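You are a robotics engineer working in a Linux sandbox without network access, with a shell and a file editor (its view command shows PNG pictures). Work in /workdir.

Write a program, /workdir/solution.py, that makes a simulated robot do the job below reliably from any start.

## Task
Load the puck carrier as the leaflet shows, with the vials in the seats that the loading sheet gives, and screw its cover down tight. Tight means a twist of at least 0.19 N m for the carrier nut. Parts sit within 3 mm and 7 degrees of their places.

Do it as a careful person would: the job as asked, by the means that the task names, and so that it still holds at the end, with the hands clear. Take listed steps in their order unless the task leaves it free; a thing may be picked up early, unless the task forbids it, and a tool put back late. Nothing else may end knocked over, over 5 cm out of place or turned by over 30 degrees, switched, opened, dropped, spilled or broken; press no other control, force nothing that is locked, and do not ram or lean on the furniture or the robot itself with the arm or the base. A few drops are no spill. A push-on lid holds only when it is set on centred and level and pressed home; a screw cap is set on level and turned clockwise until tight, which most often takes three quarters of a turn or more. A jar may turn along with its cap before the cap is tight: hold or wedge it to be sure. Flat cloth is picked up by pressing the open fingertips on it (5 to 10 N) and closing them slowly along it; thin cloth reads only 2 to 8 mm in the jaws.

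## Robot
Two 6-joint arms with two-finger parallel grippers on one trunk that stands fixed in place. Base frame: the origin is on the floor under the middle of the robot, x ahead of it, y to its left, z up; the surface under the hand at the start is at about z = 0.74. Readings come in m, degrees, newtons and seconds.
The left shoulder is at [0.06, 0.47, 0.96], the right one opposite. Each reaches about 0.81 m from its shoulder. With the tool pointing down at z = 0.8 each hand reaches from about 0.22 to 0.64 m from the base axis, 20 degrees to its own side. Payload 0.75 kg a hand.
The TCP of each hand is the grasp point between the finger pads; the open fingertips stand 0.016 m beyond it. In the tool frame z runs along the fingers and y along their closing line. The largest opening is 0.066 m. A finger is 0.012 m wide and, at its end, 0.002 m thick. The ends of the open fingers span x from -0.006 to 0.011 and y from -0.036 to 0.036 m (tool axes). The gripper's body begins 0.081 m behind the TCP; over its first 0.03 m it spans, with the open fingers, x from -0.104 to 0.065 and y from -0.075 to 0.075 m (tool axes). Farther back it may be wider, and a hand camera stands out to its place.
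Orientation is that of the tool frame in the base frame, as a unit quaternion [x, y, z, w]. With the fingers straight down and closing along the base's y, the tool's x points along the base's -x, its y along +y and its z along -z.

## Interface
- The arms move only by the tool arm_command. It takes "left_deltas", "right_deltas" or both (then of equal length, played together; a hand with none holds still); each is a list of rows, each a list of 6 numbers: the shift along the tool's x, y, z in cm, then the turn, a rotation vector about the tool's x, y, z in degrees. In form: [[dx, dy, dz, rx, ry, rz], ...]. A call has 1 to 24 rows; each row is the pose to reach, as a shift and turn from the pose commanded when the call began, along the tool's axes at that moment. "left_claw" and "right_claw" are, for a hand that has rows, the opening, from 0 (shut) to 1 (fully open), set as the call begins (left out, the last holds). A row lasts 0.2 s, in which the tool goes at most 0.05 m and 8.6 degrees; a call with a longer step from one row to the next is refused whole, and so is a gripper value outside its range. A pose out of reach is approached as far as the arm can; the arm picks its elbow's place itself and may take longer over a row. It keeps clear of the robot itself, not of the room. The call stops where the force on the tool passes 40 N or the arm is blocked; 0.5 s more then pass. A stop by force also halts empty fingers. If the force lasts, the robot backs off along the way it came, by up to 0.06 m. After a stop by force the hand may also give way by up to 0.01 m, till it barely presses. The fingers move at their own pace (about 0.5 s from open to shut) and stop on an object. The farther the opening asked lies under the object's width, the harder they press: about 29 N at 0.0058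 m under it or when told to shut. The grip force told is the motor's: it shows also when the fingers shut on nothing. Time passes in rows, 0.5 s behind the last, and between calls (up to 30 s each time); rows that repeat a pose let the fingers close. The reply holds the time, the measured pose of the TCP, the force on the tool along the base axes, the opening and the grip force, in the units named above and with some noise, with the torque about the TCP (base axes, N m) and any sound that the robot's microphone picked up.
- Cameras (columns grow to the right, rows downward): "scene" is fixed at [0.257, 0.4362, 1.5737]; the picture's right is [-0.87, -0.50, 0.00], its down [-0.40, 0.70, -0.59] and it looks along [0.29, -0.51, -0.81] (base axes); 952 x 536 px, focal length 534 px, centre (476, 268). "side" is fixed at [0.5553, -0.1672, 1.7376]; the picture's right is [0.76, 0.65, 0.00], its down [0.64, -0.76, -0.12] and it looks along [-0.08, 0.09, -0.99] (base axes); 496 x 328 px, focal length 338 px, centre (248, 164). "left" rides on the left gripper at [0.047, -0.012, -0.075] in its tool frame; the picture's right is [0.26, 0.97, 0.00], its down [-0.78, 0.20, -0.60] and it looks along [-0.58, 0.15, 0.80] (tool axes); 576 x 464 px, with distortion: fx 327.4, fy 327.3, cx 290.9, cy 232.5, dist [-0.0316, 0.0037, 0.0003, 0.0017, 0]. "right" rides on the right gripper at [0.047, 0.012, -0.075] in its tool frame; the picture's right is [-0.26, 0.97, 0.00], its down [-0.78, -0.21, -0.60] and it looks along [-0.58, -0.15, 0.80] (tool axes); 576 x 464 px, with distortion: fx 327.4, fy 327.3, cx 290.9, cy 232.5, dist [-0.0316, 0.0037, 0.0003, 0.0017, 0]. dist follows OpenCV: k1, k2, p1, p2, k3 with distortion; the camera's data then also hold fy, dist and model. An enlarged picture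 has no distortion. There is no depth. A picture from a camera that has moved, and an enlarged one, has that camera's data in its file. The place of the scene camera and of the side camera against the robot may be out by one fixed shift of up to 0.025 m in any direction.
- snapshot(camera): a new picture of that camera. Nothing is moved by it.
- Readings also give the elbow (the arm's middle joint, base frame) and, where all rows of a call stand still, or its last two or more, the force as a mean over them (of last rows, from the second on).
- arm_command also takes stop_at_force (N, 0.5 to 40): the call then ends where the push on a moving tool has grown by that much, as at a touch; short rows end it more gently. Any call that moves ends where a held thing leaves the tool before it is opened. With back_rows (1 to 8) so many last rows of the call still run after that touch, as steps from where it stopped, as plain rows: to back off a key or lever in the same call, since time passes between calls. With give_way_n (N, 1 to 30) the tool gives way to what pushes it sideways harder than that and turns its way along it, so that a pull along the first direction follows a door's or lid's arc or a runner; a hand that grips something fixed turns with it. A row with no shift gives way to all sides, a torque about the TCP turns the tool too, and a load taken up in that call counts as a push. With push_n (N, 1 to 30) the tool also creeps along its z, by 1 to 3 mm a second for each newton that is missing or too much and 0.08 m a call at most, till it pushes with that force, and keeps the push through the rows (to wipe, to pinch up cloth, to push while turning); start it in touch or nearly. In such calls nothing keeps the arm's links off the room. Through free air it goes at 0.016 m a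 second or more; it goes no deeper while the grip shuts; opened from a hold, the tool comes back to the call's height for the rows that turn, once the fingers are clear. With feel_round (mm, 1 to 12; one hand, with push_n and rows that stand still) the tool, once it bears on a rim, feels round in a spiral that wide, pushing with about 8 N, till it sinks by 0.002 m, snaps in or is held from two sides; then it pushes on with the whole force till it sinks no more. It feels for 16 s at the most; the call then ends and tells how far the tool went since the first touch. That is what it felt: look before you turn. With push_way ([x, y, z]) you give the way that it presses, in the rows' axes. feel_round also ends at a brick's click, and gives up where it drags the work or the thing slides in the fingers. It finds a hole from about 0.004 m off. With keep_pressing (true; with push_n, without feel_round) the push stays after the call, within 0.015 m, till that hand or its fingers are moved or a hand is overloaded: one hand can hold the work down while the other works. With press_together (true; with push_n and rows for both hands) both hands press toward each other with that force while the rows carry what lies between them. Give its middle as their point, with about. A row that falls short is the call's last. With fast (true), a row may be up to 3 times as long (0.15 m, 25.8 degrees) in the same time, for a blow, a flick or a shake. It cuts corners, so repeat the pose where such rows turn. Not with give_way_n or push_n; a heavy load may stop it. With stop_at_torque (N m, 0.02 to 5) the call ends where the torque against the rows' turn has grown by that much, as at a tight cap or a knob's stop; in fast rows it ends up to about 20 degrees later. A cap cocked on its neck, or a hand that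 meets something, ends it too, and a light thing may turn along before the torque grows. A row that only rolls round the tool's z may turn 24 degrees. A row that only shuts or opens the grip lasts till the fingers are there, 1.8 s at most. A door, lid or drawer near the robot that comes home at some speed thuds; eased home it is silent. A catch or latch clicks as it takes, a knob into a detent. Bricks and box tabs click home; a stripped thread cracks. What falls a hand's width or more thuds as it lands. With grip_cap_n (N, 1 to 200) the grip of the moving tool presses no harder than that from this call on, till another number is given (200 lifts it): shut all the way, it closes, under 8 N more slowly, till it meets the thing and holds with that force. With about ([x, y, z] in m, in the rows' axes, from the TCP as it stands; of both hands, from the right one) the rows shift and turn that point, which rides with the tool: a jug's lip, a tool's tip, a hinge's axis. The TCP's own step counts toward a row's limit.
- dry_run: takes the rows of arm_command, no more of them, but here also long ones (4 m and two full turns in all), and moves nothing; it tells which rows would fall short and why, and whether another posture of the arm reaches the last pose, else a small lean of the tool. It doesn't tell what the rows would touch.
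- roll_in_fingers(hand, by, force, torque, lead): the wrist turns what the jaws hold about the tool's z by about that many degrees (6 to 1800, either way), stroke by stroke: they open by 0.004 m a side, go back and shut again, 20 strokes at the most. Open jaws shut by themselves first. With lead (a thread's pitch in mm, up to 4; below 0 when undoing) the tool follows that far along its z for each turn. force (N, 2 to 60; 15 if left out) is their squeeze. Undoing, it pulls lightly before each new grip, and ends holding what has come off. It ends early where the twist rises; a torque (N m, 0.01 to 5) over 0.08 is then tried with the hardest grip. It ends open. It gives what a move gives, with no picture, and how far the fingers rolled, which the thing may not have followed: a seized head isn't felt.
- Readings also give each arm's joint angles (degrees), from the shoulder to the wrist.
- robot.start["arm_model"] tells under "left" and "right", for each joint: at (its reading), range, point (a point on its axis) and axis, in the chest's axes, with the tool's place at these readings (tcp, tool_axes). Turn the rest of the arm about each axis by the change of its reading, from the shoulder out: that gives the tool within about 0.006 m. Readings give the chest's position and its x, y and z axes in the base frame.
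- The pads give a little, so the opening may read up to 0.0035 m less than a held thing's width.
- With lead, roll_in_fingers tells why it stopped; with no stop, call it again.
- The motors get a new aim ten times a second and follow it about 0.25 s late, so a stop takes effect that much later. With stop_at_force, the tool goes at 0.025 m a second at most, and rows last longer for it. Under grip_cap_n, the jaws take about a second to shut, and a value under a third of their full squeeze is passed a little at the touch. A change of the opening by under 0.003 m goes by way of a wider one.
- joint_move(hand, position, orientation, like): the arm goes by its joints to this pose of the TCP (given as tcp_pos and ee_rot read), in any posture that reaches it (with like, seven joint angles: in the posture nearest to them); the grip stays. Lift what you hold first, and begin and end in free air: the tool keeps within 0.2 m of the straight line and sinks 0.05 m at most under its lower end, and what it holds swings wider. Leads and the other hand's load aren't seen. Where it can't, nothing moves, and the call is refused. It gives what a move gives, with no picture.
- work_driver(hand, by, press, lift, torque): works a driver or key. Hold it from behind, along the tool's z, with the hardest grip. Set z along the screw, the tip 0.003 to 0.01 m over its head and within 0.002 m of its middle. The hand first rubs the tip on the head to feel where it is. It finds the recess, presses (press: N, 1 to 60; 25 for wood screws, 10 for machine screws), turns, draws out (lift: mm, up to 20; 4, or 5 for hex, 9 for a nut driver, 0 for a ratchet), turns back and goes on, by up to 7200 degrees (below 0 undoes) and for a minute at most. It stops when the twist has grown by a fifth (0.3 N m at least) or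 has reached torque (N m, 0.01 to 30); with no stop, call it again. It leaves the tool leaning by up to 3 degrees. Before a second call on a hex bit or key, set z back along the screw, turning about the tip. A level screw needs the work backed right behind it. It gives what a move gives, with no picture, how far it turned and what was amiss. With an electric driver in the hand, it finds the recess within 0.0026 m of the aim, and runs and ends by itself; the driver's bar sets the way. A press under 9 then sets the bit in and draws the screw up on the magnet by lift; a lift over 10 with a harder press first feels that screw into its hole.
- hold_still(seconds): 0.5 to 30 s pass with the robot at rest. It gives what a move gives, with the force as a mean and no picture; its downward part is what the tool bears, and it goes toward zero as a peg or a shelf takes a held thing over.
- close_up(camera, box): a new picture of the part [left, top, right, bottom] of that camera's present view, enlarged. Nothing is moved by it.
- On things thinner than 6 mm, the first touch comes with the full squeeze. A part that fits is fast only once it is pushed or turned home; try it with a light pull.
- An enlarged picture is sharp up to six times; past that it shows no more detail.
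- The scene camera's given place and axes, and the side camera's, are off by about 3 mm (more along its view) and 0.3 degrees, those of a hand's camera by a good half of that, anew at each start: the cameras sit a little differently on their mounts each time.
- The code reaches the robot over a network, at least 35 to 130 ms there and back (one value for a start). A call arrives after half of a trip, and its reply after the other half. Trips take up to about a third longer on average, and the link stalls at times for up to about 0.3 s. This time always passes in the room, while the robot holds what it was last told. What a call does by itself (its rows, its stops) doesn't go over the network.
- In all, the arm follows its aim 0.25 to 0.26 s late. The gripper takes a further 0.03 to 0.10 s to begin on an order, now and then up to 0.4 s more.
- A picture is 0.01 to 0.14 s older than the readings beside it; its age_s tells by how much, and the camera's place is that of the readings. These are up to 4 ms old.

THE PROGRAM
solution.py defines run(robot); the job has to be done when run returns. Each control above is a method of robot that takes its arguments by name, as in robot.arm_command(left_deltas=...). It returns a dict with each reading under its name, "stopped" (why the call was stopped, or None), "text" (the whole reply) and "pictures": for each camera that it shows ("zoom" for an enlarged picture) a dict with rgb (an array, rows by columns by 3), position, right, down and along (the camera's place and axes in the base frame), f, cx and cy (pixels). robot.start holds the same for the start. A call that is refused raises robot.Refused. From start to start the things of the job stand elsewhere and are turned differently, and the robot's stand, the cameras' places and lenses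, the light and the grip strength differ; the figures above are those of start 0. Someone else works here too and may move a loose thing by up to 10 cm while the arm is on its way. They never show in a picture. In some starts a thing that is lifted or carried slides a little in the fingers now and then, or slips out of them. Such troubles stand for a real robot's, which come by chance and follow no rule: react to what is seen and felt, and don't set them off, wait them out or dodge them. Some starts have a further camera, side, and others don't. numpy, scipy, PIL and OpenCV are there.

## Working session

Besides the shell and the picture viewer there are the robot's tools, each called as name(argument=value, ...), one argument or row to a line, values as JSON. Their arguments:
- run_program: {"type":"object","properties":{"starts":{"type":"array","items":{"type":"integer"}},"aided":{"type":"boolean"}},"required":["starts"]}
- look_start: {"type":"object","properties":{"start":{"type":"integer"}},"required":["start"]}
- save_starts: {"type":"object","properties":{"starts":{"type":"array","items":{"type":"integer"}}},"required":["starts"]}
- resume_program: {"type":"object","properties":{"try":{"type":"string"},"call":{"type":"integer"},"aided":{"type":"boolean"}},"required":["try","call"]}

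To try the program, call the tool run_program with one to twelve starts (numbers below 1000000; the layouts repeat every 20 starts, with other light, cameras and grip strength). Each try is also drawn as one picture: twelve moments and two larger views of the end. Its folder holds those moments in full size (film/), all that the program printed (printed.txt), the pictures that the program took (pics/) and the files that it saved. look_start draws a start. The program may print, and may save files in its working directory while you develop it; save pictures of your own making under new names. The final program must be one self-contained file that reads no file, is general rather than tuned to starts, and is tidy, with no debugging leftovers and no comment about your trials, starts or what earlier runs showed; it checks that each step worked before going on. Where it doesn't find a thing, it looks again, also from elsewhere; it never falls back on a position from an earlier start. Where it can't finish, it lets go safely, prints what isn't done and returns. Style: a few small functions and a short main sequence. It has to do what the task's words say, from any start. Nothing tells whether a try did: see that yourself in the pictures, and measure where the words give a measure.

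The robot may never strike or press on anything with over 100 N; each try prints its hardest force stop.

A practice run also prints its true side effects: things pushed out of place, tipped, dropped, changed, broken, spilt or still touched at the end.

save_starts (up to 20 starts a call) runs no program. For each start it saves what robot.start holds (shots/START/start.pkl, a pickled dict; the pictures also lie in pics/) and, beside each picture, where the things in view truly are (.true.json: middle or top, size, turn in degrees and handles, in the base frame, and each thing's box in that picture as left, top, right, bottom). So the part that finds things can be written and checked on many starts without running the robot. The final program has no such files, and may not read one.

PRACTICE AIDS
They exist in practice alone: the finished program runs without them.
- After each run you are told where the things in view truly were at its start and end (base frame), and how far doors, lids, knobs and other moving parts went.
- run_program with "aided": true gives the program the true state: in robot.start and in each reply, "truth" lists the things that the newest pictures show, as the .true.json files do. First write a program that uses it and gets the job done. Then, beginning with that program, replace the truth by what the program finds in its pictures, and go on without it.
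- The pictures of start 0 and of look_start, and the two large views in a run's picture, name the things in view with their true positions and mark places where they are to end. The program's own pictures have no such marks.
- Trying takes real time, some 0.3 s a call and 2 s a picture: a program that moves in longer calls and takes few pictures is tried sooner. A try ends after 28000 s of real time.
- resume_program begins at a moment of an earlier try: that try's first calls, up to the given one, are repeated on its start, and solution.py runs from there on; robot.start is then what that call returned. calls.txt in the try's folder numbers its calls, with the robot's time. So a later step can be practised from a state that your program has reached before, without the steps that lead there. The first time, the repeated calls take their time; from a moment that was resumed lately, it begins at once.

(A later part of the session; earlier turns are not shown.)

```bash
cd /workdir; cat w/src/30_* w/src/40_*
```

```text
# ---------------------------------------------------------------- seeing

HUES = {"red": 28, "orange": 56, "yellow": 82, "green": 150, "teal": 205, "blue": 245, "purple": 298}
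FOUND, SURE = 0.33, 0.53  # ratings of a fit: the least that counts, and one that leaves no doubt


class Picture:
    """A camera's picture as log brightness and two log colour ratios, and the camera's pose.

    Hands are those that may be in the picture; the first of them carries the camera.
    """

    def __init__(self, data, hands=()):
        self.hands = hands
        self.pose = hands[0].pose @ hands[0].mount if hands else camera_pose(data)
        self.focal = np.array([data["f"], data.get("fy", data["f"])])
        self.centre = np.array([data["cx"], data["cy"]]) - 0.5
        self.distortion = data.get("dist", np.zeros(5))
        self.size = np.array(data["rgb"].shape[1::-1])
        logs = np.log(cv2.GaussianBlur(data["rgb"].astype("f4"), (0, 0), 0.9) + 20)
        self.tone = logs @ np.array([[1 / 3, 1, 0.5], [1 / 3, -1, 0.5], [1 / 3, 0, -1]], "f4")
        tints = self.tone[::4, ::4, 1:].reshape(-1, 2)
        self.tone[..., 1:] -= np.median(np.r_[tints[norm(tints, axis=1) < 0.35], [[0, 0]]], axis=0)

    def pixels(self, frame, points):
        """Where points, given in a frame, appear."""
        ahead = apply(inv(self.pose) @ frame, points)
        x, y = np.moveaxis(ahead[..., :2] / np.maximum(ahead[..., 2:], 1), -1, 0)
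        k1, k2, p1, p2, _ = self.distortion
        r = np.minimum(x * x + y * y, 3)
        gain = 1 + k1 * r + k2 * r * r + 2 * p1 * y + 2 * p2 * x
        return np.stack([x * gain + p2 * r, y * gain + p1 * r], axis=-1) * self.focal + self.centre

    def sample(self, pixels):
        grid = pixels.astype("f4").reshape(len(pixels), -1, 2)
        tones = cv2.remap(self.tone, grid, None, cv2.INTER_LINEAR, borderMode=cv2.BORDER_REPLICATE)
        return tones.reshape(*pixels.shape[:-1], 3)

    def holds(self, pixels):
        return ((pixels > 3) & (pixels < self.size - 4)).all(axis=-1)

    def scale(self, frame):
        """Pixels to the millimetre at a place."""
        return self.focal[0] / norm(frame[:3, 3] - self.pose[:3, 3])

    def box(self, frame, radius):
        """The part of the picture that shows a radius round a place."""
        half = self.size / 2 * np.clip(2 * radius * self.scale(frame) / self.size[1], 1 / 6, 0.95)
        middle = np.clip(self.pixels(frame, np.zeros(3)), half, self.size - half)
        return np.r_[middle - half, middle + half].round().astype(int).tolist()


def camera_pose(data):
    axes = Rotation.from_matrix(np.c_[data["right"], data["down"], data["along"]]).as_matrix()
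    return pose(np.array(data["position"]) * 1000, axes)


def tint_of(colour):
    return turn("z", HUES[colour])[:2, 0] if colour in HUES else np.zeros(2)


def colour_of(tone):
    """The name of a tone's colour; a bright tone without one has None."""
    if norm(tone[1:]) > 0.25:
        return max(HUES, key=lambda colour: tint_of(colour) @ tone[1:])
    return "black" if tone[0] < np.log(110) else None


def behind_rods(points, eye, rods):
    hidden, rays = np.zeros(len(points), bool), eye - points
    for x, y, radius, bottom, top in rods:
        enter, leave = np.sort((np.array([[bottom], [top]]) - points[:, 2]) / (rays[:, 2] + 1e-9), axis=0).clip(0, 1)
        offset = points[:, :2] - (x, y)
        nearest = np.clip(-(offset * rays[:, :2]).sum(1) / (rays[:, :2] ** 2 + 1e-9).sum(1), enter, leave)
        hidden |= (leave > enter + 1e-4) & (norm(offset + nearest[:, None] * rays[:, :2], axis=1) < radius - 0.1)
    return hidden


def behind_fingers(points, eye, opening):
    """Which points the fingers hide from an eye; all are given in the tool's frame."""
    rays = points - eye
    depths = np.minimum(norm(eye) + np.arange(-75, 35, 2.5), norm(rays, axis=1)[:, None] - 2)
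    return finger_gap(eye + depths[..., None] * unit(rays)[:, None], opening).min(axis=1) < 0.8


def in_sight(picture, thing, points):
    """Which points of a thing are hidden neither by its neighbours nor by fingers and their load."""
    free = picture.holds(picture.pixels(thing.pose, points))
    for other in thing.root().family() + [load for hand in picture.hands for load in hand.children]:
        into = inv(other.pose)
        free &= ~behind_rods(apply(into @ thing.pose, points), (into @ picture.pose)[:3, 3], other.rods + other.bulk)
    for hand in picture.hands:
        into = hand.mount @ inv(picture.pose) if hand is picture.hands[0] else inv(hand.pose)
        free &= ~behind_fingers(apply(into @ thing.pose, points), (into @ picture.pose)[:3, 3], hand.opening)
    return free


def outline(picture, thing, alone=False):
    """The edge samples of a thing, and of what it carries, that the picture should show."""
    edges = []
    for member in [thing] if alone else thing.family():
        eye = (inv(member.pose) @ picture.pose)[:3, 3]
        own = [member.edges[(unit(eye - member.edges[:, :3]) * member.edges[:, 6:]).sum(1) > 0.05]]
        for x, y, radius, bottom, top in member.rods:
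            bearing = np.arctan2(eye[1] - y, eye[0] - x)
            aside = np.arccos(min(radius / np.hypot(eye[0] - x, eye[1] - y), 1))
            for angle in (bearing + aside, bearing - aside):
                foot = x + radius * np.cos(angle), y + radius * np.sin(angle)
                own.append(line((*foot, bottom), (*foot, top), int((top - bottom) / 2.5)))
        edges.append(carried(inv(thing.pose) @ member.pose, np.vstack(own)))
    edges = np.vstack(edges)
    return edges[in_sight(picture, thing, edges[:, :3])]


def spots_of(thing):
    """The spots of a thing and of what it carries: their points and their tints."""
    rows = [np.r_[apply(inv(thing.pose) @ member.pose, point), tint_of(colour)]
            for member in thing.family() for point, colour in member.spots if colour in HUES]
    return np.hsplit(np.reshape(rows, (-1, 5)), [3])


def colours_agree(picture, thing):
    """The share of a thing's spots in sight that have their colour."""
    points, tints = spots_of(thing)
    seen = in_sight(picture, thing, points)
    if seen.sum() < 3:
        return 1.0
    tones = picture.sample(picture.pixels(thing.pose, points[seen]))[:, 1:]
    return np.mean((tones * tints[seen]).sum(1) > np.maximum(0.1, 0.85 * norm(tones, axis=1)))


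def nearest_edges(picture, pixels, normals, window, faint):
    """For each sample, how far along its normal the picture has an edge, and how good that is."""
    steps = np.arange(-np.ceil(2.5 * window) - 1, np.ceil(2.5 * window) + 1.01, 0.5)
    across = pixels[:, None] + steps[:, None] * normals[:, None]
    strips = [picture.sample(across + k * normals[:, None, ::-1] * (1, -1)) for k in (-1.5, 0, 1.5)]
    mean = sum(strips) / 3
    contrast = norm(mean[:, 4:] - mean[:, :-4], axis=2)
    askew = norm(strips[0] - strips[2], axis=2)[:, 3:-3] / 1.5
    before, here, after, steps = contrast[:, :-2], contrast[:, 1:-1], contrast[:, 2:], steps[3:-3]
    merit = (here > before) * (here >= after) * np.exp(-0.5 * (steps / window) ** 2)
    merit = merit * here / (here + faint) * np.maximum(1 - (askew / (here + 1e-6)) ** 2, 0)
    best = np.arange(len(pixels)), merit.argmax(axis=1)
    bend = np.minimum(before[best] - 2 * here[best] + after[best], -1e-6)
    return steps[best[1]] + np.clip(0.25 * (before[best] - after[best]) / bend, -0.25, 0.25), merit[best]


def edge_pull(picture, frame, edges, slack, faint):
    """The normal equations that move edge samples onto the picture's edges, and their merits."""
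    points, window = edges[:, :3], slack * max(picture.scale(frame), 2.5)
    pixels = picture.pixels(frame, points)
    normals = unit(picture.pixels(frame, points + 0.1 * edges[:, 3:6]) - pixels)[:, ::-1] * (1, -1)
    misses, merits = nearest_edges(picture, pixels, normals, window, faint)
    slopes = np.array([((picture.pixels(frame @ nudge(step / 100), points) - pixels) * normals).sum(1) * 100
                       for step in np.eye(6)])
    weighted = slopes * merits / (window + 0.5) ** 2
    return weighted @ slopes.T, weighted @ misses, merits.sum(), len(merits)


def fit(pictures, thing, spread, slack=1.6, alone=False):
    """Move a thing onto the pictures' edges, which lie within about slack of it, and rate the fit.

    Spread tells how unsure its pose is: three shifts and three turns, in its own axes.
    """
    guess, firmness = thing.pose, np.diag(1 / np.square(spread))
    enough = 0.4 * min(len(thing.edges), 300)
    for slacks in (np.geomspace(slack, 0.45, 9), (0.8, 0.45, 0.45)):
        views = [(picture, outline(picture, thing, alone)) for picture in pictures]
        if sum(len(edges) for _, edges in views) < enough / 2:
            return 0.0
        for near in slacks:
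            pulls = [edge_pull(picture, thing.pose, edges, near, thing.faint) for picture, edges in views if len(edges)]
            stiffness, pull, merit, count = map(sum, zip(*pulls))
            pull = pull - firmness @ step_of(inv(guess) @ thing.pose)
            thing.pose = thing.pose @ nudge(np.linalg.solve(stiffness + firmness, pull))
    return merit / max(count, enough) * min(colours_agree(pictures[0], thing) + 0.25, 1)


def plan_view(picture, plane, cell, half, faint):
    """The picture laid onto a level plane: edge directions (angles doubled) and tints per cell."""
    ticks = (np.arange(4 * half + 2) - 2 * half - 0.5) * cell / 2
    pixels = picture.pixels(plane, np.dstack([*np.meshgrid(ticks, ticks), np.zeros((len(ticks),) * 2)]))
    tones = cv2.GaussianBlur(picture.sample(pixels), (0, 0), 0.8)
    dy, dx = np.gradient(tones, axis=(0, 1))
    slope = np.sqrt((dx * dx + dy * dy).sum(2, keepdims=True))
    directions = np.dstack([(dx * dx - dy * dy).sum(2), 2 * (dx * dy).sum(2)]) / (slope * (slope + faint / 2) + 1e-9)
    tints = tones[..., 1:] / np.maximum(norm(tones[..., 1:], axis=2, keepdims=True), 0.5)
    field = (np.dstack([directions, tints]) * picture.holds(pixels)[..., None]).astype("f4")
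    return cv2.resize(cv2.GaussianBlur(field, (0, 0), 1), None, fx=0.5, fy=0.5, interpolation=cv2.INTER_AREA)


def likely_poses(picture, thing, guess, reach, swing):
    """Rated poses of a standing thing within reach of a guess and turned by up to swing."""
    thing.pose = guess
    edges = outline(picture, thing) if swing < 180 else thing.edges[thing.edges[:, 8] > 0]
    points, tints = spots_of(thing)
    plane = flat(*raised(guess, thing.face)[:3, 3])
    eye = picture.pose[:3, 3] - plane[:3, 3]
    cell = max(thing.radius / 60, 1.5 / picture.scale(plane), 0.8)
    half, cells = int(1.3 * thing.radius / cell) + 8, int(reach / cell)
    field = plan_view(picture, plane, cell, half + cells, thing.faint)

    def cast(frame, places):
        rays = apply(inv(plane) @ frame, places) - eye
        return (eye[:2] - rays[:, :2] * eye[2] / np.minimum(rays[:, 2:], -1)) / cell + half

    rated = []
    for yaw in np.linspace(-swing, swing, 2 * int(np.radians(swing) * thing.radius / cell / 1.5 + 0.5) + 1):
        frame = guess @ flat(0, 0, 0, yaw)
        places = cast(frame, np.r_[edges[:, :3], points])
        x, y = unit(cast(frame, edges[:, :3] + 0.1 * edges[:, 3:6]) - places[:len(edges)]).T
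        values = np.r_[np.c_[y * y - x * x, -2 * x * y, 0 * x, 0 * x], np.c_[0 * tints, 3 * tints]]
        stencil = np.zeros((2 * half + 3, 2 * half + 3, 4), "f4")
        np.add.at(stencil, tuple(np.clip(places + 1.5, 0, 2 * half + 2).astype(int).T[::-1]), values)
        votes = cv2.matchTemplate(field, stencil[1:-1, 1:-1], cv2.TM_CCORR)
        for _ in range(3):
            _, vote, _, peak = cv2.minMaxLoc(votes)
            rated.append((vote, flat(*(np.array(peak) - cells) * cell, 0) @ frame))
            cv2.circle(votes, peak, 4, -1e6, -1)
    return rated


def best_fit(picture, thing, rated, count, spread):
    """The rating and pose of the best fit from so many of the best rated poses that differ."""
    starts = []
    for _, frame in sorted(rated, key=lambda entry: -entry[0]):
        if len(starts) < count and all(norm(step_of(inv(frame) @ other)) > 5 for other in starts):
            starts.append(frame)
    results = []
    for frame in starts:
        thing.pose = frame
        results.append((fit([picture], thing, spread), thing.pose))
    return max(results, key=lambda result: result[0])


def locate(picture, thing, reach, swing, spread):
    """Search the picture round a thing's last pose; give the best rating and its pose.

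    Unless the find is sure, it also allows for a hand's camera being higher or steeper than read.
    """
    guess, count = thing.pose, 8 if swing == 180 else 3
    rated = [(np.inf, guess)] + likely_poses(picture, thing, guess, reach, swing)
    results = [best_fit(picture, thing, rated, count, spread)]
    if picture.hands and results[0][0] < SURE:
        eye, across = pose(picture.pose[:3, 3]), unit(np.cross(guess[:3, 3] - picture.pose[:3, 3], UP))
        errors = [pose(UP * min(reach, 20) * share) for share in (-0.4, -0.2, 0.2, 0.4)]
        errors += [eye @ nudge(np.r_[0, 0, 0, across * pitch]) @ inv(eye) for pitch in (-3, 3) if reach > 30]
        for error in errors:
            rated = likely_poses(picture, thing, error @ guess, reach, swing)
            results.append(best_fit(picture, thing, rated, count // 3 + 1, spread))
    results.append(best_fit(picture, thing, results, 1, spread))
    thing.pose = guess
    return max(results, key=lambda result: result[0])


# ---------------------------------------------------------------- the arms

SHOULDERS = {"left": np.array([60.0, 470.0, 960.0]), "right": np.array([60.0, -470.0, 960.0])}
UPPER_ARM, FOREARM, WRIST_TO_TCP = np.array([59.55, 0.0, 300.0]), 300.0, 200.0
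WRIST_REACH = 592.0
PLAY = np.array([0.33, 0.74, 0.43, 0.12, 0.14, 0.18])  # how far friction lets each joint trail its aim
PINCH = np.array([1.5, 0.0, 10.0])  # where the pads bear, in the tool's frame
WIDE_OPEN = 66.0
TRAVEL_HEIGHT = TABLE + 145


class Trouble(Exception):
    """A step did not work."""


def tool_at(shoulder, joints):
    upper = turn("ZY", joints[:2])
    lower = upper @ turn("Y", joints[2])
    tool = lower @ turn("ZYZ", joints[3:])
    return pose(shoulder + upper @ UPPER_ARM + lower[:, 2] * FOREARM + tool[:, 2] * WRIST_TO_TCP, tool)


def joint_rates(shoulder, joints):
    """How the tool shifts and turns, in its own axes, for each degree of each joint."""
    back = inv(tool_at(shoulder, joints))
    return np.array([step_of(back @ tool_at(shoulder, joints + step / 100)) * 100 for step in np.eye(6)]).T


def grasp(point, heading, lean):
    """The tool's pose that pinches a point from above, the fingers leaning towards the heading."""
    return pose(point, turn("ZY", (heading, 180 - lean))) @ pose(-PINCH)


def backed(tool, distance):
    """The tool drawn back so that its camera keeps the pinched point in view."""
    return tool @ pose((distance / 3, 0, -distance))


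class Hand:
    """An arm with its gripper and camera. Its pose is the reading, set right by what it has seen."""

    def __init__(self, robot, side):
        self.robot, self.side, self.shoulder = robot, side, SHOULDERS[side]
        self.other, self.children = None, []
        self.skew = np.eye(4)  # the true tool against the read one, before the wrist's roll
        self.trail = np.zeros(6)  # where each joint's aim lies within its play
        self.note(robot.start)
        self.mount = inv(self.read) @ camera_pose(robot.start["pictures"][side])

    def note(self, reply):
        axes = Rotation.from_quat(reply[f"{self.side}_ee_rot"]).as_matrix()
        self.read = pose(np.array(reply[f"{self.side}_tcp_pos"]) * 1000, axes)
        self.opening = reply[f"{self.side}_gripper_width"] * 1000
        signs = (-1, 1, 1, -1, 1, -1) if self.side == "left" else 1
        self.joints = np.delete(reply[f"{self.side}_joint angles"], 2) * signs
        return reply

    @property
    def pose(self):
        roll = nudge((0, 0, 0, 0, 0, self.joints[5]))
        return self.read @ roll.T @ self.skew @ roll

    def level(self, seen):
        """Learn the tool's skew from a thing that was seen tilted but stands level; give its pose."""
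        righting = Rotation.align_vectors([UP], [seen[:3, 2]])[0].as_matrix()
        before, roll = self.pose, flat(0, 0, 0, self.joints[5])
        self.skew = roll @ inv(self.read) @ pose(before[:3, 3], righting @ before[:3, :3]) @ roll.T
        return self.pose @ inv(before) @ seen

    def bearing(self, frame):
        x, y, _ = frame[:3, 3] - self.shoulder
        return np.degrees(np.arctan2(y, x))

    def swing(self, tool):
        """How far a pose of the tool is turned from the arm's own direction."""
        return wrap(yaw_of(tool) + 180 - self.bearing(tool))

    def spare_reach(self, tool):
        return WRIST_REACH - norm(apply(tool, (0, 0, -WRIST_TO_TCP)) - self.shoulder)

    def within_reach(self, tool):
        inward = turn("z", self.bearing(tool @ pose(-UP * WRIST_TO_TCP)))[:, 0]
        return pose(inward * 1.2 * min(self.spare_reach(tool), 0)) @ tool

    def picture(self, around=None, radius=None):
        """A picture of the whole view, or an enlarged one of a radius round a frame."""
        if around is None:
            return Picture(self.robot.snapshot(camera=self.side)["pictures"][self.side], (self, self.other))
        whole = Picture(self.robot.start["pictures"][self.side], (self,))
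        reply = self.robot.close_up(camera=self.side, box=whole.box(around, radius))
        return Picture(reply["pictures"]["zoom"], (self, self.other))

    def send(self, steps, **options):
        """Play steps, each a shift and a turn from the present aim, in the tool's axes."""
        begun = np.eye(4)
        for first in range(0, len(steps), 24):
            frames = [nudge(step) for step in steps[first:first + 24]]
            rows = [(step_of(inv(begun) @ frame) / (10, 10, 10, 1, 1, 1)).tolist() for frame in frames]
            reply = self.note(self.robot.arm_command(**{f"{self.side}_deltas": rows}, **options))
            if reply["stopped"] and "stop_at_torque" not in options:
                raise Trouble(f"the {self.side} arm was stopped: {reply['stopped']}")
            begun = frames[-1]
        return reply

    def grip(self, opening):
        self.send([np.zeros(6)], **{f"{self.side}_claw": float(min(opening / WIDE_OPEN, 1))})

    def move(self, *goals, pace=25):
        """Go through poses of the tool on straight lines, at so many millimetres a row."""
        frames = [np.eye(4)]
        for goal in goals:
            leg = step_of(inv(frames[-1]) @ inv(self.read) @ goal @ inv(self.pose) @ self.read)
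            count = int(max(norm(leg[:3]) / pace, norm(leg[3:]) / 6)) + 1
            frames += [frames[-1] @ nudge(leg * (k + 1) / count) for k in range(count)]
        rates = joint_rates(self.shoulder, self.joints)
        trail = np.clip(self.trail + 3 * np.linalg.solve(rates, leg), -PLAY, PLAY)
        frames[-1] = frames[-1] @ nudge(rates @ (trail - self.trail))
        self.trail = trail
        self.send([step_of(frame) for frame in frames[1:]])

    def travel(self, goal):
        """Go to a pose, over the tops of all parts unless it is close by."""
        ends = (self.pose, goal) if norm(goal[:2, 3] - self.pose[:2, 3]) > 15 else ()
        tops = [raised(end, max(TRAVEL_HEIGHT - end[2, 3], 0)) for end in ends]
        if tops and abs(self.swing(goal) - self.swing(self.pose)) > 130:
            halfway = pose((tops[0] + tops[1])[:3, 3] / 2)
            tops.insert(1, grasp(halfway[:3, 3], self.bearing(halfway), 10))
        self.move(*map(self.within_reach, tops), goal)
        if norm(goal[:3, 3] - self.pose[:3, 3]) > 50:
            raise Trouble(f"the {self.side} arm does not get where it is sent")

    def park(self):
        place = flat(280, 0.55 * self.shoulder[1], TRAVEL_HEIGHT + 40)
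        if norm(place[:3, 3] - self.pose[:3, 3]) > 40:
            self.travel(grasp(place[:3, 3], self.bearing(place), 15))

    def steer(self, point, target, pace=6):
        """Take a point of the tool straight to a target by shifts alone, making up for joint play.

        Turns are carried out in coarse lumps, so they would spoil fine moves. Gives the way left.
        """
        rates = joint_rates(self.shoulder, self.joints)
        per_shift = inv(rates)[:, :3]
        at_point = rates[:3] + np.cross(np.radians(rates[3:].T), point).T
        way = (target - apply(self.pose, point)) @ self.read[:3, :3]
        count = int(norm(way) / pace) + 1
        shift, gone, steps, before = np.zeros(3), np.zeros(6), [], self.joints
        for k in range(count):
            shift = shift + way / count
            for _ in range(300):
                aims = self.trail + per_shift @ shift
                reached = np.clip(gone, aims - PLAY, aims + PLAY)
                shift = shift + 0.3 * (way * (k + 1) / count - at_point @ reached)
            gone = reached
            steps.append(np.r_[shift, 0, 0, 0])
        self.send(steps)
        moved = self.joints - before
        self.trail = np.where(abs(moved) > 0.25, np.sign(moved) * PLAY, np.clip(aims - moved, -PLAY, PLAY))
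        return target - apply(self.pose, point)

    def settle(self, point, target, within):
        """Steer until the point is within a distance of the upright line through the target."""
        for _ in range(8):
            left = target - apply(self.pose, point)
            if norm(left[:2]) < within and abs(left[2]) < 1.5:
                return
            self.steer(point, target - UP * left[2] * (0 < left[2] < 1.5))

    def roll(self, degrees, pace, sink=0.0, **options):
        """Roll the wrist, clockwise as seen from above, at so many degrees a row."""
        steps = np.linspace(0, (0, 0, sink, 0, 0, degrees), int(abs(degrees) / pace) + 2)
        return self.send(steps[1:], **options)

    def push(self, point, target, pace=3):
        """Steer towards a target that the point may not get to, then take the strain off the arm."""
        left = self.steer(point, target, pace)
        if norm(left) > 2:
            back = np.r_[-left @ self.read[:3, :3], 0, 0, 0]
            self.send(np.linspace(0, back, int(norm(left) / 15) + 2)[1:])
        return left
```

```bash
cd /workdir; cat w/src/50_* w/src/60_*
```

```text
# ---------------------------------------------------------------- finding things

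def survey(robot, thing, reach):
    """Search round a thing's last place with the fixed cameras, for a hand to have a closer look."""
    results = []
    for camera in sorted({"scene", "side"} & set(robot.start["pictures"])):
        whole = Picture(robot.start["pictures"][camera])
        reply = robot.close_up(camera=camera, box=whole.box(thing.pose, reach + thing.radius))
        results.append(locate(Picture(reply["pictures"]["zoom"]), thing, reach, 180, (20, 20, 8, 0.3, 0.3, 10)))
        if results[-1][0] > FOUND + 0.12:
            break
    rating, seen = max(results, key=lambda result: result[0])
    if rating > 0.8 * FOUND:
        thing.pose = flat(*seen[:2, 3], thing.pose[2, 3], yaw_of(seen))


def calibrate(hand):
    """Find how the hand's camera sits on its mount from the open fingers in its picture."""
    fingers = make_fingers(hand.opening)
    for turned in (0, 25, -25):
        hand.move(hand.pose @ flat(0, 0, 0, turned))
        picture = hand.picture()
        picture.hands, results = (), []
        for x, y in itertools.product((-2, 2), repeat=2):
            fingers.pose = hand.pose @ flat(x, y, 0)
            results.append((fit([picture], fingers, (4, 4, 3, 0.15, 0.15, 0.15), slack=3), fingers.pose))
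        rating, seen = max(results, key=lambda result: result[0])
        if rating > FOUND:
            hand.mount = inv(seen) @ picture.pose
            return
    raise Trouble(f"the {hand.side} camera does not show its fingers")


def recognise(picture, thing, reach, swing):
    """The pose in which a standing thing shows in a hand's picture, or None."""
    tilt = thing.radius / 50
    rating, seen = locate(picture, thing, reach, swing, (15, 15, 10, tilt, tilt, 10 if swing else 0.1))
    return seen if rating > FOUND else None


def look(hand, thing, reach=20, swing=6):
    """Update a standing thing's pose from where the hand is; give the picture, or None if unseen."""
    picture = hand.picture()
    seen = recognise(picture, thing, reach, swing)
    if seen is None:
        return None
    thing.pose = hand.level(seen)
    picture.pose = hand.pose @ hand.mount
    return picture


def viewpoint(hand, frame, distance, lean, aside=0):
    views = [backed(grasp(frame[:3, 3], hand.bearing(frame) + aside, more), distance) for more in range(lean, 60, 3)]
    return next((view for view in views if hand.spare_reach(view) > 10), views[-1])


def find(hand, thing):
    """Look for a standing thing from well above it, from other sides and with the fixed cameras."""
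    for aside, reach in ((0, 130), (25, 130), (-25, 400), (0, 0)):
        hand.travel(viewpoint(hand, raised(thing.pose, thing.face), 100 + 0.5 * thing.radius, 5, aside))
        picture = look(hand, thing, 40, 12) or look(hand, thing, 120, 180)
        if picture:
            return picture
        if reach:
            hand.park()
            survey(hand.robot, thing, reach)
    raise Trouble(f"the {thing.name} is not to be seen")


def approach(hand, thing, hover, known=False):
    """Bring the hand to hover(), a pose by a standing thing, and see the thing from there."""
    for attempt in range(3):
        if attempt or not known:
            find(hand, thing)
        for _ in range(3):
            hand.travel(hover())
            picture = look(hand, thing)
            if not picture:
                break
            if norm(step_of(inv(hand.pose) @ hover())) < 8:
                return picture
    raise Trouble(f"the hand does not get to the {thing.name}")


def colour_at(picture, thing, point):
    """The colour round a point of a thing; a hidden point raises Trouble."""
    points = arc(point, 2, 8)[:, :3]
    if not in_sight(picture, thing, points).all():
        raise Trouble(f"a part of the {thing.name} is hidden")
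    return colour_of(np.median(picture.sample(picture.pixels(thing.pose, points)), axis=0))


def read_board(hand, board):
    """Note the vials that stand on the board, and give the sheet's (puck, seat, colour) entries."""
    picture = approach(hand, board, lambda: viewpoint(hand, board.pose, 190, 0))
    caps = [colour_at(picture, board, apply(slot, (0, 0, VIAL_TOP - 3))) for slot in SLOTS]
    entries = [(colour_at(picture, board, apply(diagram, (32, 0, 0))), seat,
                colour_at(picture, board, apply(diagram, (*seat, 0)))) for diagram in DIAGRAMS for seat in SEATS]
    wanted = [colour for _, _, colour in entries if colour]
    if {puck for puck, _, _ in entries} != set(WELLS) or any(wanted.count(c) > caps.count(c) for c in wanted):
        raise Trouble("the sheet does not read as a load of these pucks and vials")
    for slot, colour in zip(SLOTS, caps):
        if colour:
            make_vial(colour).attach(board, slot)
    return [entry for entry in entries if entry[2]]


# ---------------------------------------------------------------- handling things

SETTLED = (0.5, 0.5, 0.3, 0.2, 0.2, 0.7)  # how unsure the pose of a thing is that sits in its place


def clearance(tool, opening, things):
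    """The least gap between the rods of some things and the fingers, camera and body of a gripper."""
    rods = [(apply(inv(tool) @ thing.pose, np.linspace((x, y, bottom), (x, y, top), 12)), [radius] * 12)
            for thing in things for x, y, radius, bottom, top in thing.rods]
    points, radii = map(np.concatenate, zip(*rods))
    to_camera = norm(np.c_[points[:, 0] - 51, np.maximum(abs(points[:, 1]) - 8, 0), points[:, 2] + 81], axis=1) - 17
    return (np.min([finger_gap(points, opening), to_camera, points[:, 2] + 78], axis=0) - radii).min()


def take_hold(hand, thing, grip, width, above, known=False):
    """Shut the fingers on a thing at grip(), a pose of the tool, coming from a height above it."""
    hand.grip(WIDE_OPEN)
    approach(hand, thing.root(), lambda: raised(grip(), above), known)
    goal = grip()
    hand.grip(width + 16)
    hand.move(raised(goal, above - 5))
    hand.steer(PINCH, apply(raised(goal, 8), PINCH))
    hand.settle(PINCH, apply(goal, PINCH), 1.1)
    missed = norm(apply(goal, PINCH) - apply(hand.pose, PINCH)) > 3
    if not missed:
        hand.grip(0)
    if missed or not -3.5 < hand.opening - width < 1.5:
        let_go(hand, width + 16, above)
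        raise Trouble(f"the fingers missed the {thing.name}")


def let_go(hand, opening, rise):
    hand.grip(opening)
    hand.steer(PINCH, apply(hand.pose, PINCH) + UP * rise)


def pick_up(hand, thing, grip, width, known=False):
    take_hold(hand, thing, grip, width, 28, known)
    thing.attach(hand)
    hand.steer(thing.local[:3, 3], thing.pose[:3, 3] + UP * 40, pace=4)
    if abs(hand.opening - width) > 4:
        raise Trouble(f"the {thing.name} slipped from the fingers")


def watch(hand, home, thing):
    """A picture from the idle hand, with the camera placed by how the thing's home shows in it."""
    carrier = home.root()
    picture = hand.picture(pose((thing.pose[:3, 3] + home.pose[:3, 3] + carrier.pose[:3, 3]) / 3), 90)
    seen = recognise(picture, carrier, 45, 12)
    if seen is None:
        return None
    picture.pose = carrier.pose @ inv(seen) @ picture.pose
    believed = home.pose
    if fit([picture], home, SETTLED, slack=0.8, alone=True) > FOUND:
        picture.pose = believed @ inv(home.pose) @ picture.pose
    home.pose = believed
    return picture


def sight(hand, thing, home, blind=False):
    """Measure with both cameras where a thing is against its home, and tell whether it was seen.

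    Blind means that the thing hides its home from the camera of the hand that holds it.
    """
    own = None if blind else look(hand, home.root())
    if own:
        fit([own], home, SETTLED, slack=0.8, alone=True)
    pictures = [picture for picture in (own, watch(hand.other, home, thing)) if picture]
    guess, results = thing.pose, [(FOUND, thing.pose)]
    for picture in pictures:
        reach = 30 if thing.parent is hand and picture is not own else 6
        thing.pose = guess
        thing.pose = locate(picture, thing, reach, 10 * (not thing.round), (*[reach / 3] * 3, 3, 3, 3))[1]
        results.append((fit(pictures, thing, (2, 2, 2, 3, 3, 2)), thing.pose))
    rating, thing.pose = max(results, key=lambda result: result[0])
    return rating > FOUND


def line_up(hand, thing, home, local, height, blind):
    """Bring a held thing to a height over its place, checking by eye until it is there."""
    for _ in range(5):
        if not sight(hand, thing, home, blind):
            raise Trouble(f"the {thing.name} is not to be seen over its place")
        goal = raised(home.pose @ local, height)
        off = step_of(inv(goal) @ thing.pose)
        askew = norm(off[3:5]) > 2.2 if thing.round else norm(off[3:5]) > 1.3 or abs(off[5]) > 50 / thing.radius
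        if askew:
            hand.move(raised(goal, 2) @ inv(thing.local), pace=8)
        hand.settle(thing.local[:3, 3], goal[:3, 3], 1.5 if askew else 0.55)
        if not askew and norm(off[:2]) < 2.5 and abs(off[2]) < 8:
            return


def ease_in(hand, thing, place, mouth):
    """Lower a held thing in short steps, each aimed at its place; tell whether it gets past a height."""
    before = np.inf
    for _ in range(9):
        height = thing.pose[2, 3] - place[2, 3]
        if height < mouth - 3:
            return True
        hand.steer(thing.local[:3, 3], raised(place, height - (3.5 if height < before - 1.2 else 1))[:3, 3])
        before = height
    hand.steer(thing.local[:3, 3], thing.pose[:3, 3] + UP * 10)
    return False


def put_in(hand, thing, home, local, mouths, blind=False):
    """Carry a held thing to its place on its home and ease it past each height where it may catch."""
    hand.other.travel(viewpoint(hand.other, raised(home.pose @ local, 10), 215, 38))
    hand.travel(raised(home.pose @ local, mouths[0] + 20) @ inv(thing.local))
    for mouth in mouths:
        for _ in range(4):
            line_up(hand, thing, home, local, mouth + 3, blind)
            if ease_in(hand, thing, home.pose @ local, mouth):
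                break
        else:
            raise Trouble(f"the {thing.name} does not go in")
    hand.push(thing.local[:3, 3], raised(home.pose @ local, -6)[:3, 3])


def leave(hand, thing, home, local):
    """Let go of a thing, draw the hand up and check that the thing sits in its place."""
    thing.attach(home, local)
    let_go(hand, hand.opening + 7, 45)
    hand.grip(WIDE_OPEN)
    seen = sight(hand, thing, home)
    off = step_of(inv(local) @ thing.local)
    if not seen or norm(off[:3]) > 2.8 or norm(off[3:5]) > 6.5:
        raise Trouble(f"the {thing.name} does not sit in its place")
```

```bash
cd /workdir; cat w/src/70_* w/dev.py; cat w/lg.sh w/sm.py w/ed.py
```

```text
# ---------------------------------------------------------------- the job

WORK_SPOT = np.array([325.0, 5.0])  # where both hands reach the whole carrier from above
NUT_GRIP = (0, 0, NUT_TOP - 7)
LEAD_IN = 4.8  # how far the nut slides onto the stud before its thread begins
STROKE_END = 142
FIRM_TWIST, LEAST_TWIST = 0.31, 0.24  # N m as read, which includes the wrist's own friction


def pull_carrier(hand, carrier, spot):
    """Slide the carrier some way towards a spot, held low on its post with a pad facing the pull."""
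    def merit(tool):
        facing = abs(tool[:2, 1] @ unit(spot - carrier.pose[:2, 3]))
        return (min(clearance(tool, 26, [carrier]), 5) + min(hand.spare_reach(raised(tool, 60)), 0)
                - np.degrees(np.arccos(min(facing, 1))) / 8 + tilt_of(tool) / 10)

    def grip():
        headings = hand.bearing(carrier.pose) + np.arange(-45, 46, 5)
        return max((flat(*carrier.pose[:3, 3], heading) @ grasp((2, 0, DECK + 12), 0, lean)
                    for heading in headings for lean in range(10, 51, 4)), key=merit)

    take_hold(hand, carrier, grip, 14, 70)
    way = spot - carrier.pose[:2, 3]
    carrier.attach(hand)
    try:
        hand.push(PINCH, apply(hand.pose, PINCH) + np.r_[unit(way) * (min(norm(way), 120) + 30), 0], pace=7)
    except Trouble as trouble:
        print(trouble)
    carrier.attach(None)
    carrier.pose = flat(*carrier.pose[:2, 3], TABLE, yaw_of(carrier.pose))
    let_go(hand, 30, 70)
    hand.grip(WIDE_OPEN)
    if not look(hand, carrier, 25, 60):
        find(hand, carrier)


def draw_near(left, right, carrier, lane):
    """Slide the carrier along the lane between the boards to where both hands reach all of it."""
    for hand in (right, left) * 4:
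        if norm(WORK_SPOT - carrier.pose[:2, 3]) < 22:
            return
        hand.other.park()
        pull_carrier(hand, carrier, np.array([WORK_SPOT[0] + 50, lane]) if carrier.pose[0, 3] > 450 else WORK_SPOT)
    raise Trouble("the carrier does not come within reach")


def load_puck(hand, puck, carrier, well):
    def grip():
        return puck.pose @ grasp((0, 0, PUCK_TOP - 6), yaw_of(well), 8)

    pick_up(hand, puck, grip, 58)
    put_in(hand, puck, carrier, well, (PIN_TOP - WELL_FLOOR, DECK - WELL_FLOOR), blind=True)
    leave(hand, puck, carrier, well)


def load_vial(hand, vial, puck, seat):
    def merit(heading):
        tool = flat(*place[:3, 3], heading) @ held
        return (min(clearance(tool, 18, puck.root().family()), 6) + min(hand.spare_reach(raised(tool, 90)), 0)
                - abs(heading - hand.bearing(place)) / 40)

    held = grasp((0, 0, VIAL_TOP - 7), 0, 20)
    vial.pose = flat(*vial.pose[:3, 3], hand.bearing(vial.pose))
    pick_up(hand, vial, lambda: vial.pose @ held, 12, known=True)
    place = puck.pose @ flat(*seat, SEAT_FLOOR)
    heading = max(hand.bearing(place) + np.arange(-80, 61, 10), key=merit)
    local = flat(*seat, SEAT_FLOOR, heading - yaw_of(puck.pose))
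    put_in(hand, vial, puck, local, (PUCK_TOP - SEAT_FLOOR,))
    leave(hand, vial, puck, local)


def fit_cover(hand, cover, carrier):
    def grip():
        if abs(wrap(yaw_of(cover.pose) - hand.bearing(cover.pose) + 30)) > 90:
            cover.pose = cover.pose @ flat(0, 0, 0, 180)
        return cover.pose @ grasp((0, 0, 4), 0, 20)

    local = flat(0, 0, POST_TOP)
    pick_up(hand, cover, grip, 56)
    carrier.faint = cover.faint
    put_in(hand, cover, carrier, local, (STUD_TOP - POST_TOP, PIN_TOP - POST_TOP))
    leave(hand, cover, carrier, local)


def set_nut(hand, nut, carrier):
    def grip():
        nut.pose = flat(*nut.pose[:3, 3], hand.bearing(nut.pose))
        return nut.pose @ grasp(NUT_GRIP, 0, 0)

    pick_up(hand, nut, grip, 25)
    local = flat(0, 0, STUD_TOP - LEAD_IN, hand.other.bearing(carrier.pose) - 170 - yaw_of(carrier.pose))
    put_in(hand, nut, carrier, local, (LEAD_IN,))
    hand.roll(STROKE_END - hand.joints[5], 12, sink=2, stop_at_torque=0.12)
    nut.attach(carrier, local)


def tighten(hand):
    """Turn on in small steps until the twist is firm; give the greatest twist that was felt."""
    twists = [0]
    while len(twists) < 7 and max(twists) < FIRM_TWIST:
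        twists.append(hand.roll(4, 5)[f"{hand.side}_moment"][2])
    return max(twists)


def screw_down(hand, nut, carrier):
    """Run the nut down its stud stroke by stroke and tighten it on the cover."""
    twists = []
    for _ in range(16):
        hand.grip(44)
        hand.roll(-STROKE_END - hand.joints[5], 23)
        if not sight(hand, nut, carrier):
            raise Trouble("the nut is not to be seen on its stud")
        hand.settle(PINCH, apply(nut.pose, NUT_GRIP), 1)
        hand.grip(0)
        if hand.roll(2 * STROKE_END, 12, sink=2, stop_at_torque=0.12)["stopped"]:
            twists.append(tighten(hand))
            if max(twists) > (FIRM_TWIST if len(twists) < 4 else LEAST_TWIST):
                return leave(hand, nut, carrier, flat(0, 0, POST_TOP + COVER_TOP))
    raise Trouble("the nut does not get tight")


def run(robot):
    left, right = Hand(robot, "left"), Hand(robot, "right")
    left.other, right.other = right, left
    carrier, board, cover, nut = make_carrier(), make_board(), make_cover(), make_nut()
    pucks = {colour: make_puck(colour) for colour in WELLS}
    for hand in (left, right):
        hand.park()
        calibrate(hand)
    for thing, height in ((carrier, 0), (board, 0), (cover, 19), (pucks["teal"], 12), (pucks["orange"], 12)):
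        thing.pose = flat(500, 0, TABLE + height)
        survey(robot, thing, 400)
    nut.pose = flat(*np.mean([thing.pose[:2, 3] for thing in (cover, *pucks.values())], axis=0), TABLE + 12)
    survey(robot, nut, 110)
    entries = read_board(right, board)
    draw_near(left, right, carrier, (board.pose[1, 3] + nut.pose[1, 3]) / 2)
    for colour, puck in pucks.items():
        load_puck(left, puck, carrier, WELLS[colour])
    for puck, seat, colour in entries:
        load_vial(right, next(v for v in board.children if v.name == f"{colour} vial"), pucks[puck], seat)
    fit_cover(left, cover, carrier)
    set_nut(left, nut, carrier)
    screw_down(left, nut, carrier)
    left.park()
    right.park()


# ================================================================ DEV
import os as _os, time as _time, pickle as _pickle, traceback as _tb
cv2.setNumThreads(1)
np.set_printoptions(precision=1,suppress=True,linewidth=250)
_D=dict(depth=0,clock=0,n=0,f=None,inloc=0,calls=[],k=0,robot=None)
def _log(*a): print('%6.1f'%_D['clock'],' '*_D['depth'],*a,file=_D['f'],flush=True)
def _v(a): return '['+' '.join('%.1f'%x for x in np.ravel(a))+']'
def _s(a):
    if isinstance(a,Thing): return a.name
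    if isinstance(a,Hand): return a.side
    if isinstance(a,Picture): return 'P%d'%a.id
    if isinstance(a,np.ndarray): return _v([*a[:3,3],yaw_of(a),tilt_of(a)]) if a.shape==(4,4) else _v(a)
    if isinstance(a,float): return '%.2f'%a
    if isinstance(a,(list,tuple)): return '('+','.join(map(_s,a))+')'
    return '' if callable(a) else str(a)[:30]
_STEPS='load_puck load_vial fit_cover set_nut screw_down recover regain'.split()
def _trace(f,name):
    def g(*a,**k):
        _log(name,*map(_s,a),*(['@call',len(_D['calls']),_save(name,[x for x in a if not callable(x)],{})] if name in _STEPS else []));_D['depth']+=1
        try:
            r=f(*a,**k)
            if r is not None and not isinstance(r,Picture): _log('->',_s(r))
            return r
        except Exception as e:
            if not getattr(e,'logged',0): _log('!!',repr(e));e.logged=1
            raise
        finally: _D['depth']-=1
    return g
_pi=Picture.__init__
def _pinit(s,d,*a):
    _pi(s,d,*a);s.data=d;s.id=-1
    if not any(d is x for x in _D['robot'].start['pictures'].values()):
        _D['n']+=1;s.id=_D['n'];cv2.imwrite('raw/%03d.png'%s.id,d['rgb'][:,:,::-1])
Picture.__init__=_pinit
def _flatten(o,memo):
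    if isinstance(o,(Thing,Hand,Picture)):
        if id(o) not in memo:
            d=memo[id(o)]={'@':type(o).__name__}
            d.update({k:_flatten(v,memo) for k,v in vars(o).items() if k not in('robot','tone','data','ov')})
        return memo[id(o)]
    if isinstance(o,(list,tuple)): return type(o)(_flatten(x,memo) for x in o)
    return o
def _save(name,a,k):
    _D['k']+=1;_pickle.dump((name,_flatten(a,{}),k),open('raw/c%04d.pkl'%_D['k'],'wb'));return 'c%d'%_D['k']
def _draw(p,t,r,alone=False):
    if not hasattr(p,'ov'): p.ov={}
    p.ov[t.name]=(p.pixels(t.pose,outline(p,t,alone)[:,:3]),r)
    im=np.ascontiguousarray(p.data['rgb'][:,:,::-1]).copy()
    for i,(n,(Q,r)) in enumerate(p.ov.items()):
        c=[(0,255,0),(255,0,255),(0,0,255),(255,255,0)][i%4]
        for q in Q: cv2.circle(im,tuple(int(v) for v in q*16),10,c,-1,cv2.LINE_AA,4)
        cv2.putText(im,'%s %.2f'%(n,r),(4,im.shape[0]-8-18*i),0,.55,c,1,cv2.LINE_AA)
    cv2.imwrite('ov/%03d.jpg'%p.id,im)
_fit,_locate=fit,locate
def fit(ps,t,*a,**k):
    if _D['inloc']: return _fit(ps,t,*a,**k)
    c=_save('fit',(ps,t,*a),k);g=t.pose;r=_fit(ps,t,*a,**k)
    _log('fit',c,_s(ps),t.name,'r=%.2f'%r,'d',_v(step_of(inv(g)@t.pose)))
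    for p in ps: _draw(p,t,r,k.get('alone',False))
    return r
def locate(p,t,*a,**k):
    c=_save('locate',(p,t,*a),k);g=t.pose;_D['inloc']=1;t0=_time.process_time()
    r,F=_locate(p,t,*a,**k);_D['inloc']=0
    _log('locate',c,_s(p),t.name,a[:2],'r=%.2f'%r,_s(F),'d',_v(step_of(inv(g)@F)),'%.1fs'%(_time.process_time()-t0))
    t.pose=F;_draw(p,t,r);t.pose=g
    return r,F
for _n in 'ease_in set_nut tighten pull_carrier regain survey calibrate find approach read_board take_hold let_go pick_up sight line_up lower put_in leave draw_near load_puck load_vial fit_cover fit_nut screw_down seated recover stand_up find_vial feel_in give_up press_home check_load set_aside'.split():
    if _n in globals(): globals()[_n]=_trace(globals()[_n],_n)
for _n in('settle','move','push'): setattr(Hand,_n,_trace(getattr(Hand,_n),_n))
_st=Hand.steer
def _steer(s,p,t,*a,**k):
    w=t-apply(s.pose,p);r=_st(s,p,t,*a,**k);_log('steer',_v(w),'left',_v(r),'F',_v(_D['calls'][-1][2][s.side+'_wrist_force']),'w %.1f'%s.opening);return r
Hand.steer=_steer
class _R:
    def __init__(s,r): s.r=r;s.start=r.start;s.Refused=r.Refused
    def __getattr__(s,n):
        def f(**k):
            r=getattr(s.r,n)(**k);_D['clock']=r.get('clock',_D['clock'])
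            _D['calls'].append((n,k,{a:b for a,b in r.items() if a!='pictures'}))
            extra=[l for l in r['text'].split('\n') if not l.startswith(('clock','left_','right_','chest','left joints','right joints'))] if n not in('snapshot','close_up') else []
            if extra or r.get('stopped'): _log('TEXT',n,r.get('stopped'),extra)
            for h in('left','right'):
                if h+'_claw' in k: _log('claw call#%d'%len(_D['calls']),'%.1f -> %.1f'%(k[h+'_claw']*66,r[h+'_gripper_width']*1e3),r[h+'_gripper_force'])
            return r
        return f
_run=run
def run(robot):
    for d in('raw','ov'): _os.makedirs(d,exist_ok=True)
    _D['f']=open('log.txt','w');_D['robot']=robot
    try: _run(_R(robot))
    except Trouble as e: print("TROUBLE",e)
    except Exception: _log(_tb.format_exc()[-900:]);print(_tb.format_exc()[-200:])
    finally: _pickle.dump(_D['calls'],open('calls.pkl','wb'));_log('cpu',_time.process_time())
def _restore(robot,run,k):
    name,a,kw=_pickle.load(open(f'/workdir/runs/{run}/raw/c%04d.pkl'%k,'rb'));memo={}
    st=dict(robot.start);st['pictures']={}
    for c in('left','right','scene','side'):
        try: r=robot.snapshot(camera=c);st['pictures'][c]=r['pictures'][c];st.update({x:y for x,y in r.items() if x!='pictures'})
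        except robot.Refused: pass
    robot.start=st
    def un(o):
        if isinstance(o,dict) and '@' in o:
            if id(o) in memo or o['@']=='Picture': return memo.get(id(o))
            if o['@']=='Thing':
                w=o['name'].split();t=memo[id(o)]=globals()['make_'+w[-1]](*w[:1]*(w[-1] in('puck','vial')))
                for k in('parent','local','children'): t.__dict__[k]=un(o[k])
                return t
            t=memo[id(o)]=Hand(robot,o['side'])
            for k in('skew','mount','trail','children','other'): t.__dict__[k]=un(o[k])
            return t
        if isinstance(o,(list,tuple)): return type(o)(un(x) for x in o)
        return o
    return un(a)
#!/bin/bash
# lg.sh run t0 t1 [pattern]
awk -v a=$2 -v b=${3:-99999} '$1>=a && $1<=b' /workdir/runs/$1/log.txt | grep -v " settle \| push \| -> \[\| sight \| -> True\| take_hold \| let_go \| approach " | grep -E "${4:-.}" | sed 's/  */ /g; s/ [0-9.]*s$//; s/-0\.0/0/g; s/\.0\b//g' | cut -c1-${W:-150}
import sys,re
# compact summary of a log: sm.py run [t0 t1]
t0,t1=(float(sys.argv[2]),float(sys.argv[3])) if len(sys.argv)>2 else(0,1e9)
n=0;last='';prev=[]
for l in open(f'/workdir/runs/{sys.argv[1]}/log.txt'):
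    w=l.split()
    try: t=float(w[0])
    except: print(l,end='');continue
    if not t0<=t<=t1: continue
    k=w[1];ind=len(l)-len(l[6:].lstrip())
    if k=='steer': n+=1;last=re.search(r'left (\[.*?\])',l)[1];continue
    if k in('settle','move','push','claw','approach','let_go','take_hold','line_up','sight','pick_up'):
        prev=[p for p in prev if p[0]<ind]+[(ind,k)]
        if k=='claw' and w[3]=='0.0': print(f' s{n}{last} W{w[5]}',end='');n=0
        if k=='push' and n: print(f' s{n}{last}',end='');n=0
        continue
    if k=='->':
        f=[p for p in prev if p[0]==ind-1]
        if f and f[-1][1] not in('push','sight','read_board'): print(' ='+' '.join(w[2:])[:40],end='')
        continue
    prev=[p for p in prev if p[0]<ind]+[(ind,k)]
    if n>1: print(f' s{n}{last}',end='')
    n=0
    if k in('fit','locate'):
        m=re.match(r'\(?(P[\d,P]+)\)? ([a-z ]+?) [(r]',' '.join(w[3:]));nm=m[2].split()[-1][:2]
        print(' '+(m[1]+':' if m[1]!=globals().get('lp') else '')+nm+re.search(r'r=\d\.(\d\d)',l)[1],end='');lp=m[1]
    elif k in('lower','put_in','leave','find','survey','calibrate','seated','feel_in'): print(' '+k,end='')
    else: print('\n'+' '.join(w)[:230],end='')
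print()
import glob,re
def sub(f,a,b):
    f=glob.glob(f'/workdir/w/src/{f}*')[0] if '/' not in f else f
    s=open(f).read();assert s.count(a)==1,(f,s.count(a),a);open(f,'w').write(s.replace(a,b))
def fn(f,name,new):
    """replace a top-level function or a method"""
    f=glob.glob(f'/workdir/w/src/{f}*')[0];s=open(f).read()
    m=re.search(r'^( *)def %s\(.*?(?=\n+\1[^ \n]|\n+[^ \n]|\n*\Z)'%name,s,re.S|re.M);assert m,name
    open(f,'w').write(s[:m.start()]+new.strip('\n')+s[m.end():])
```

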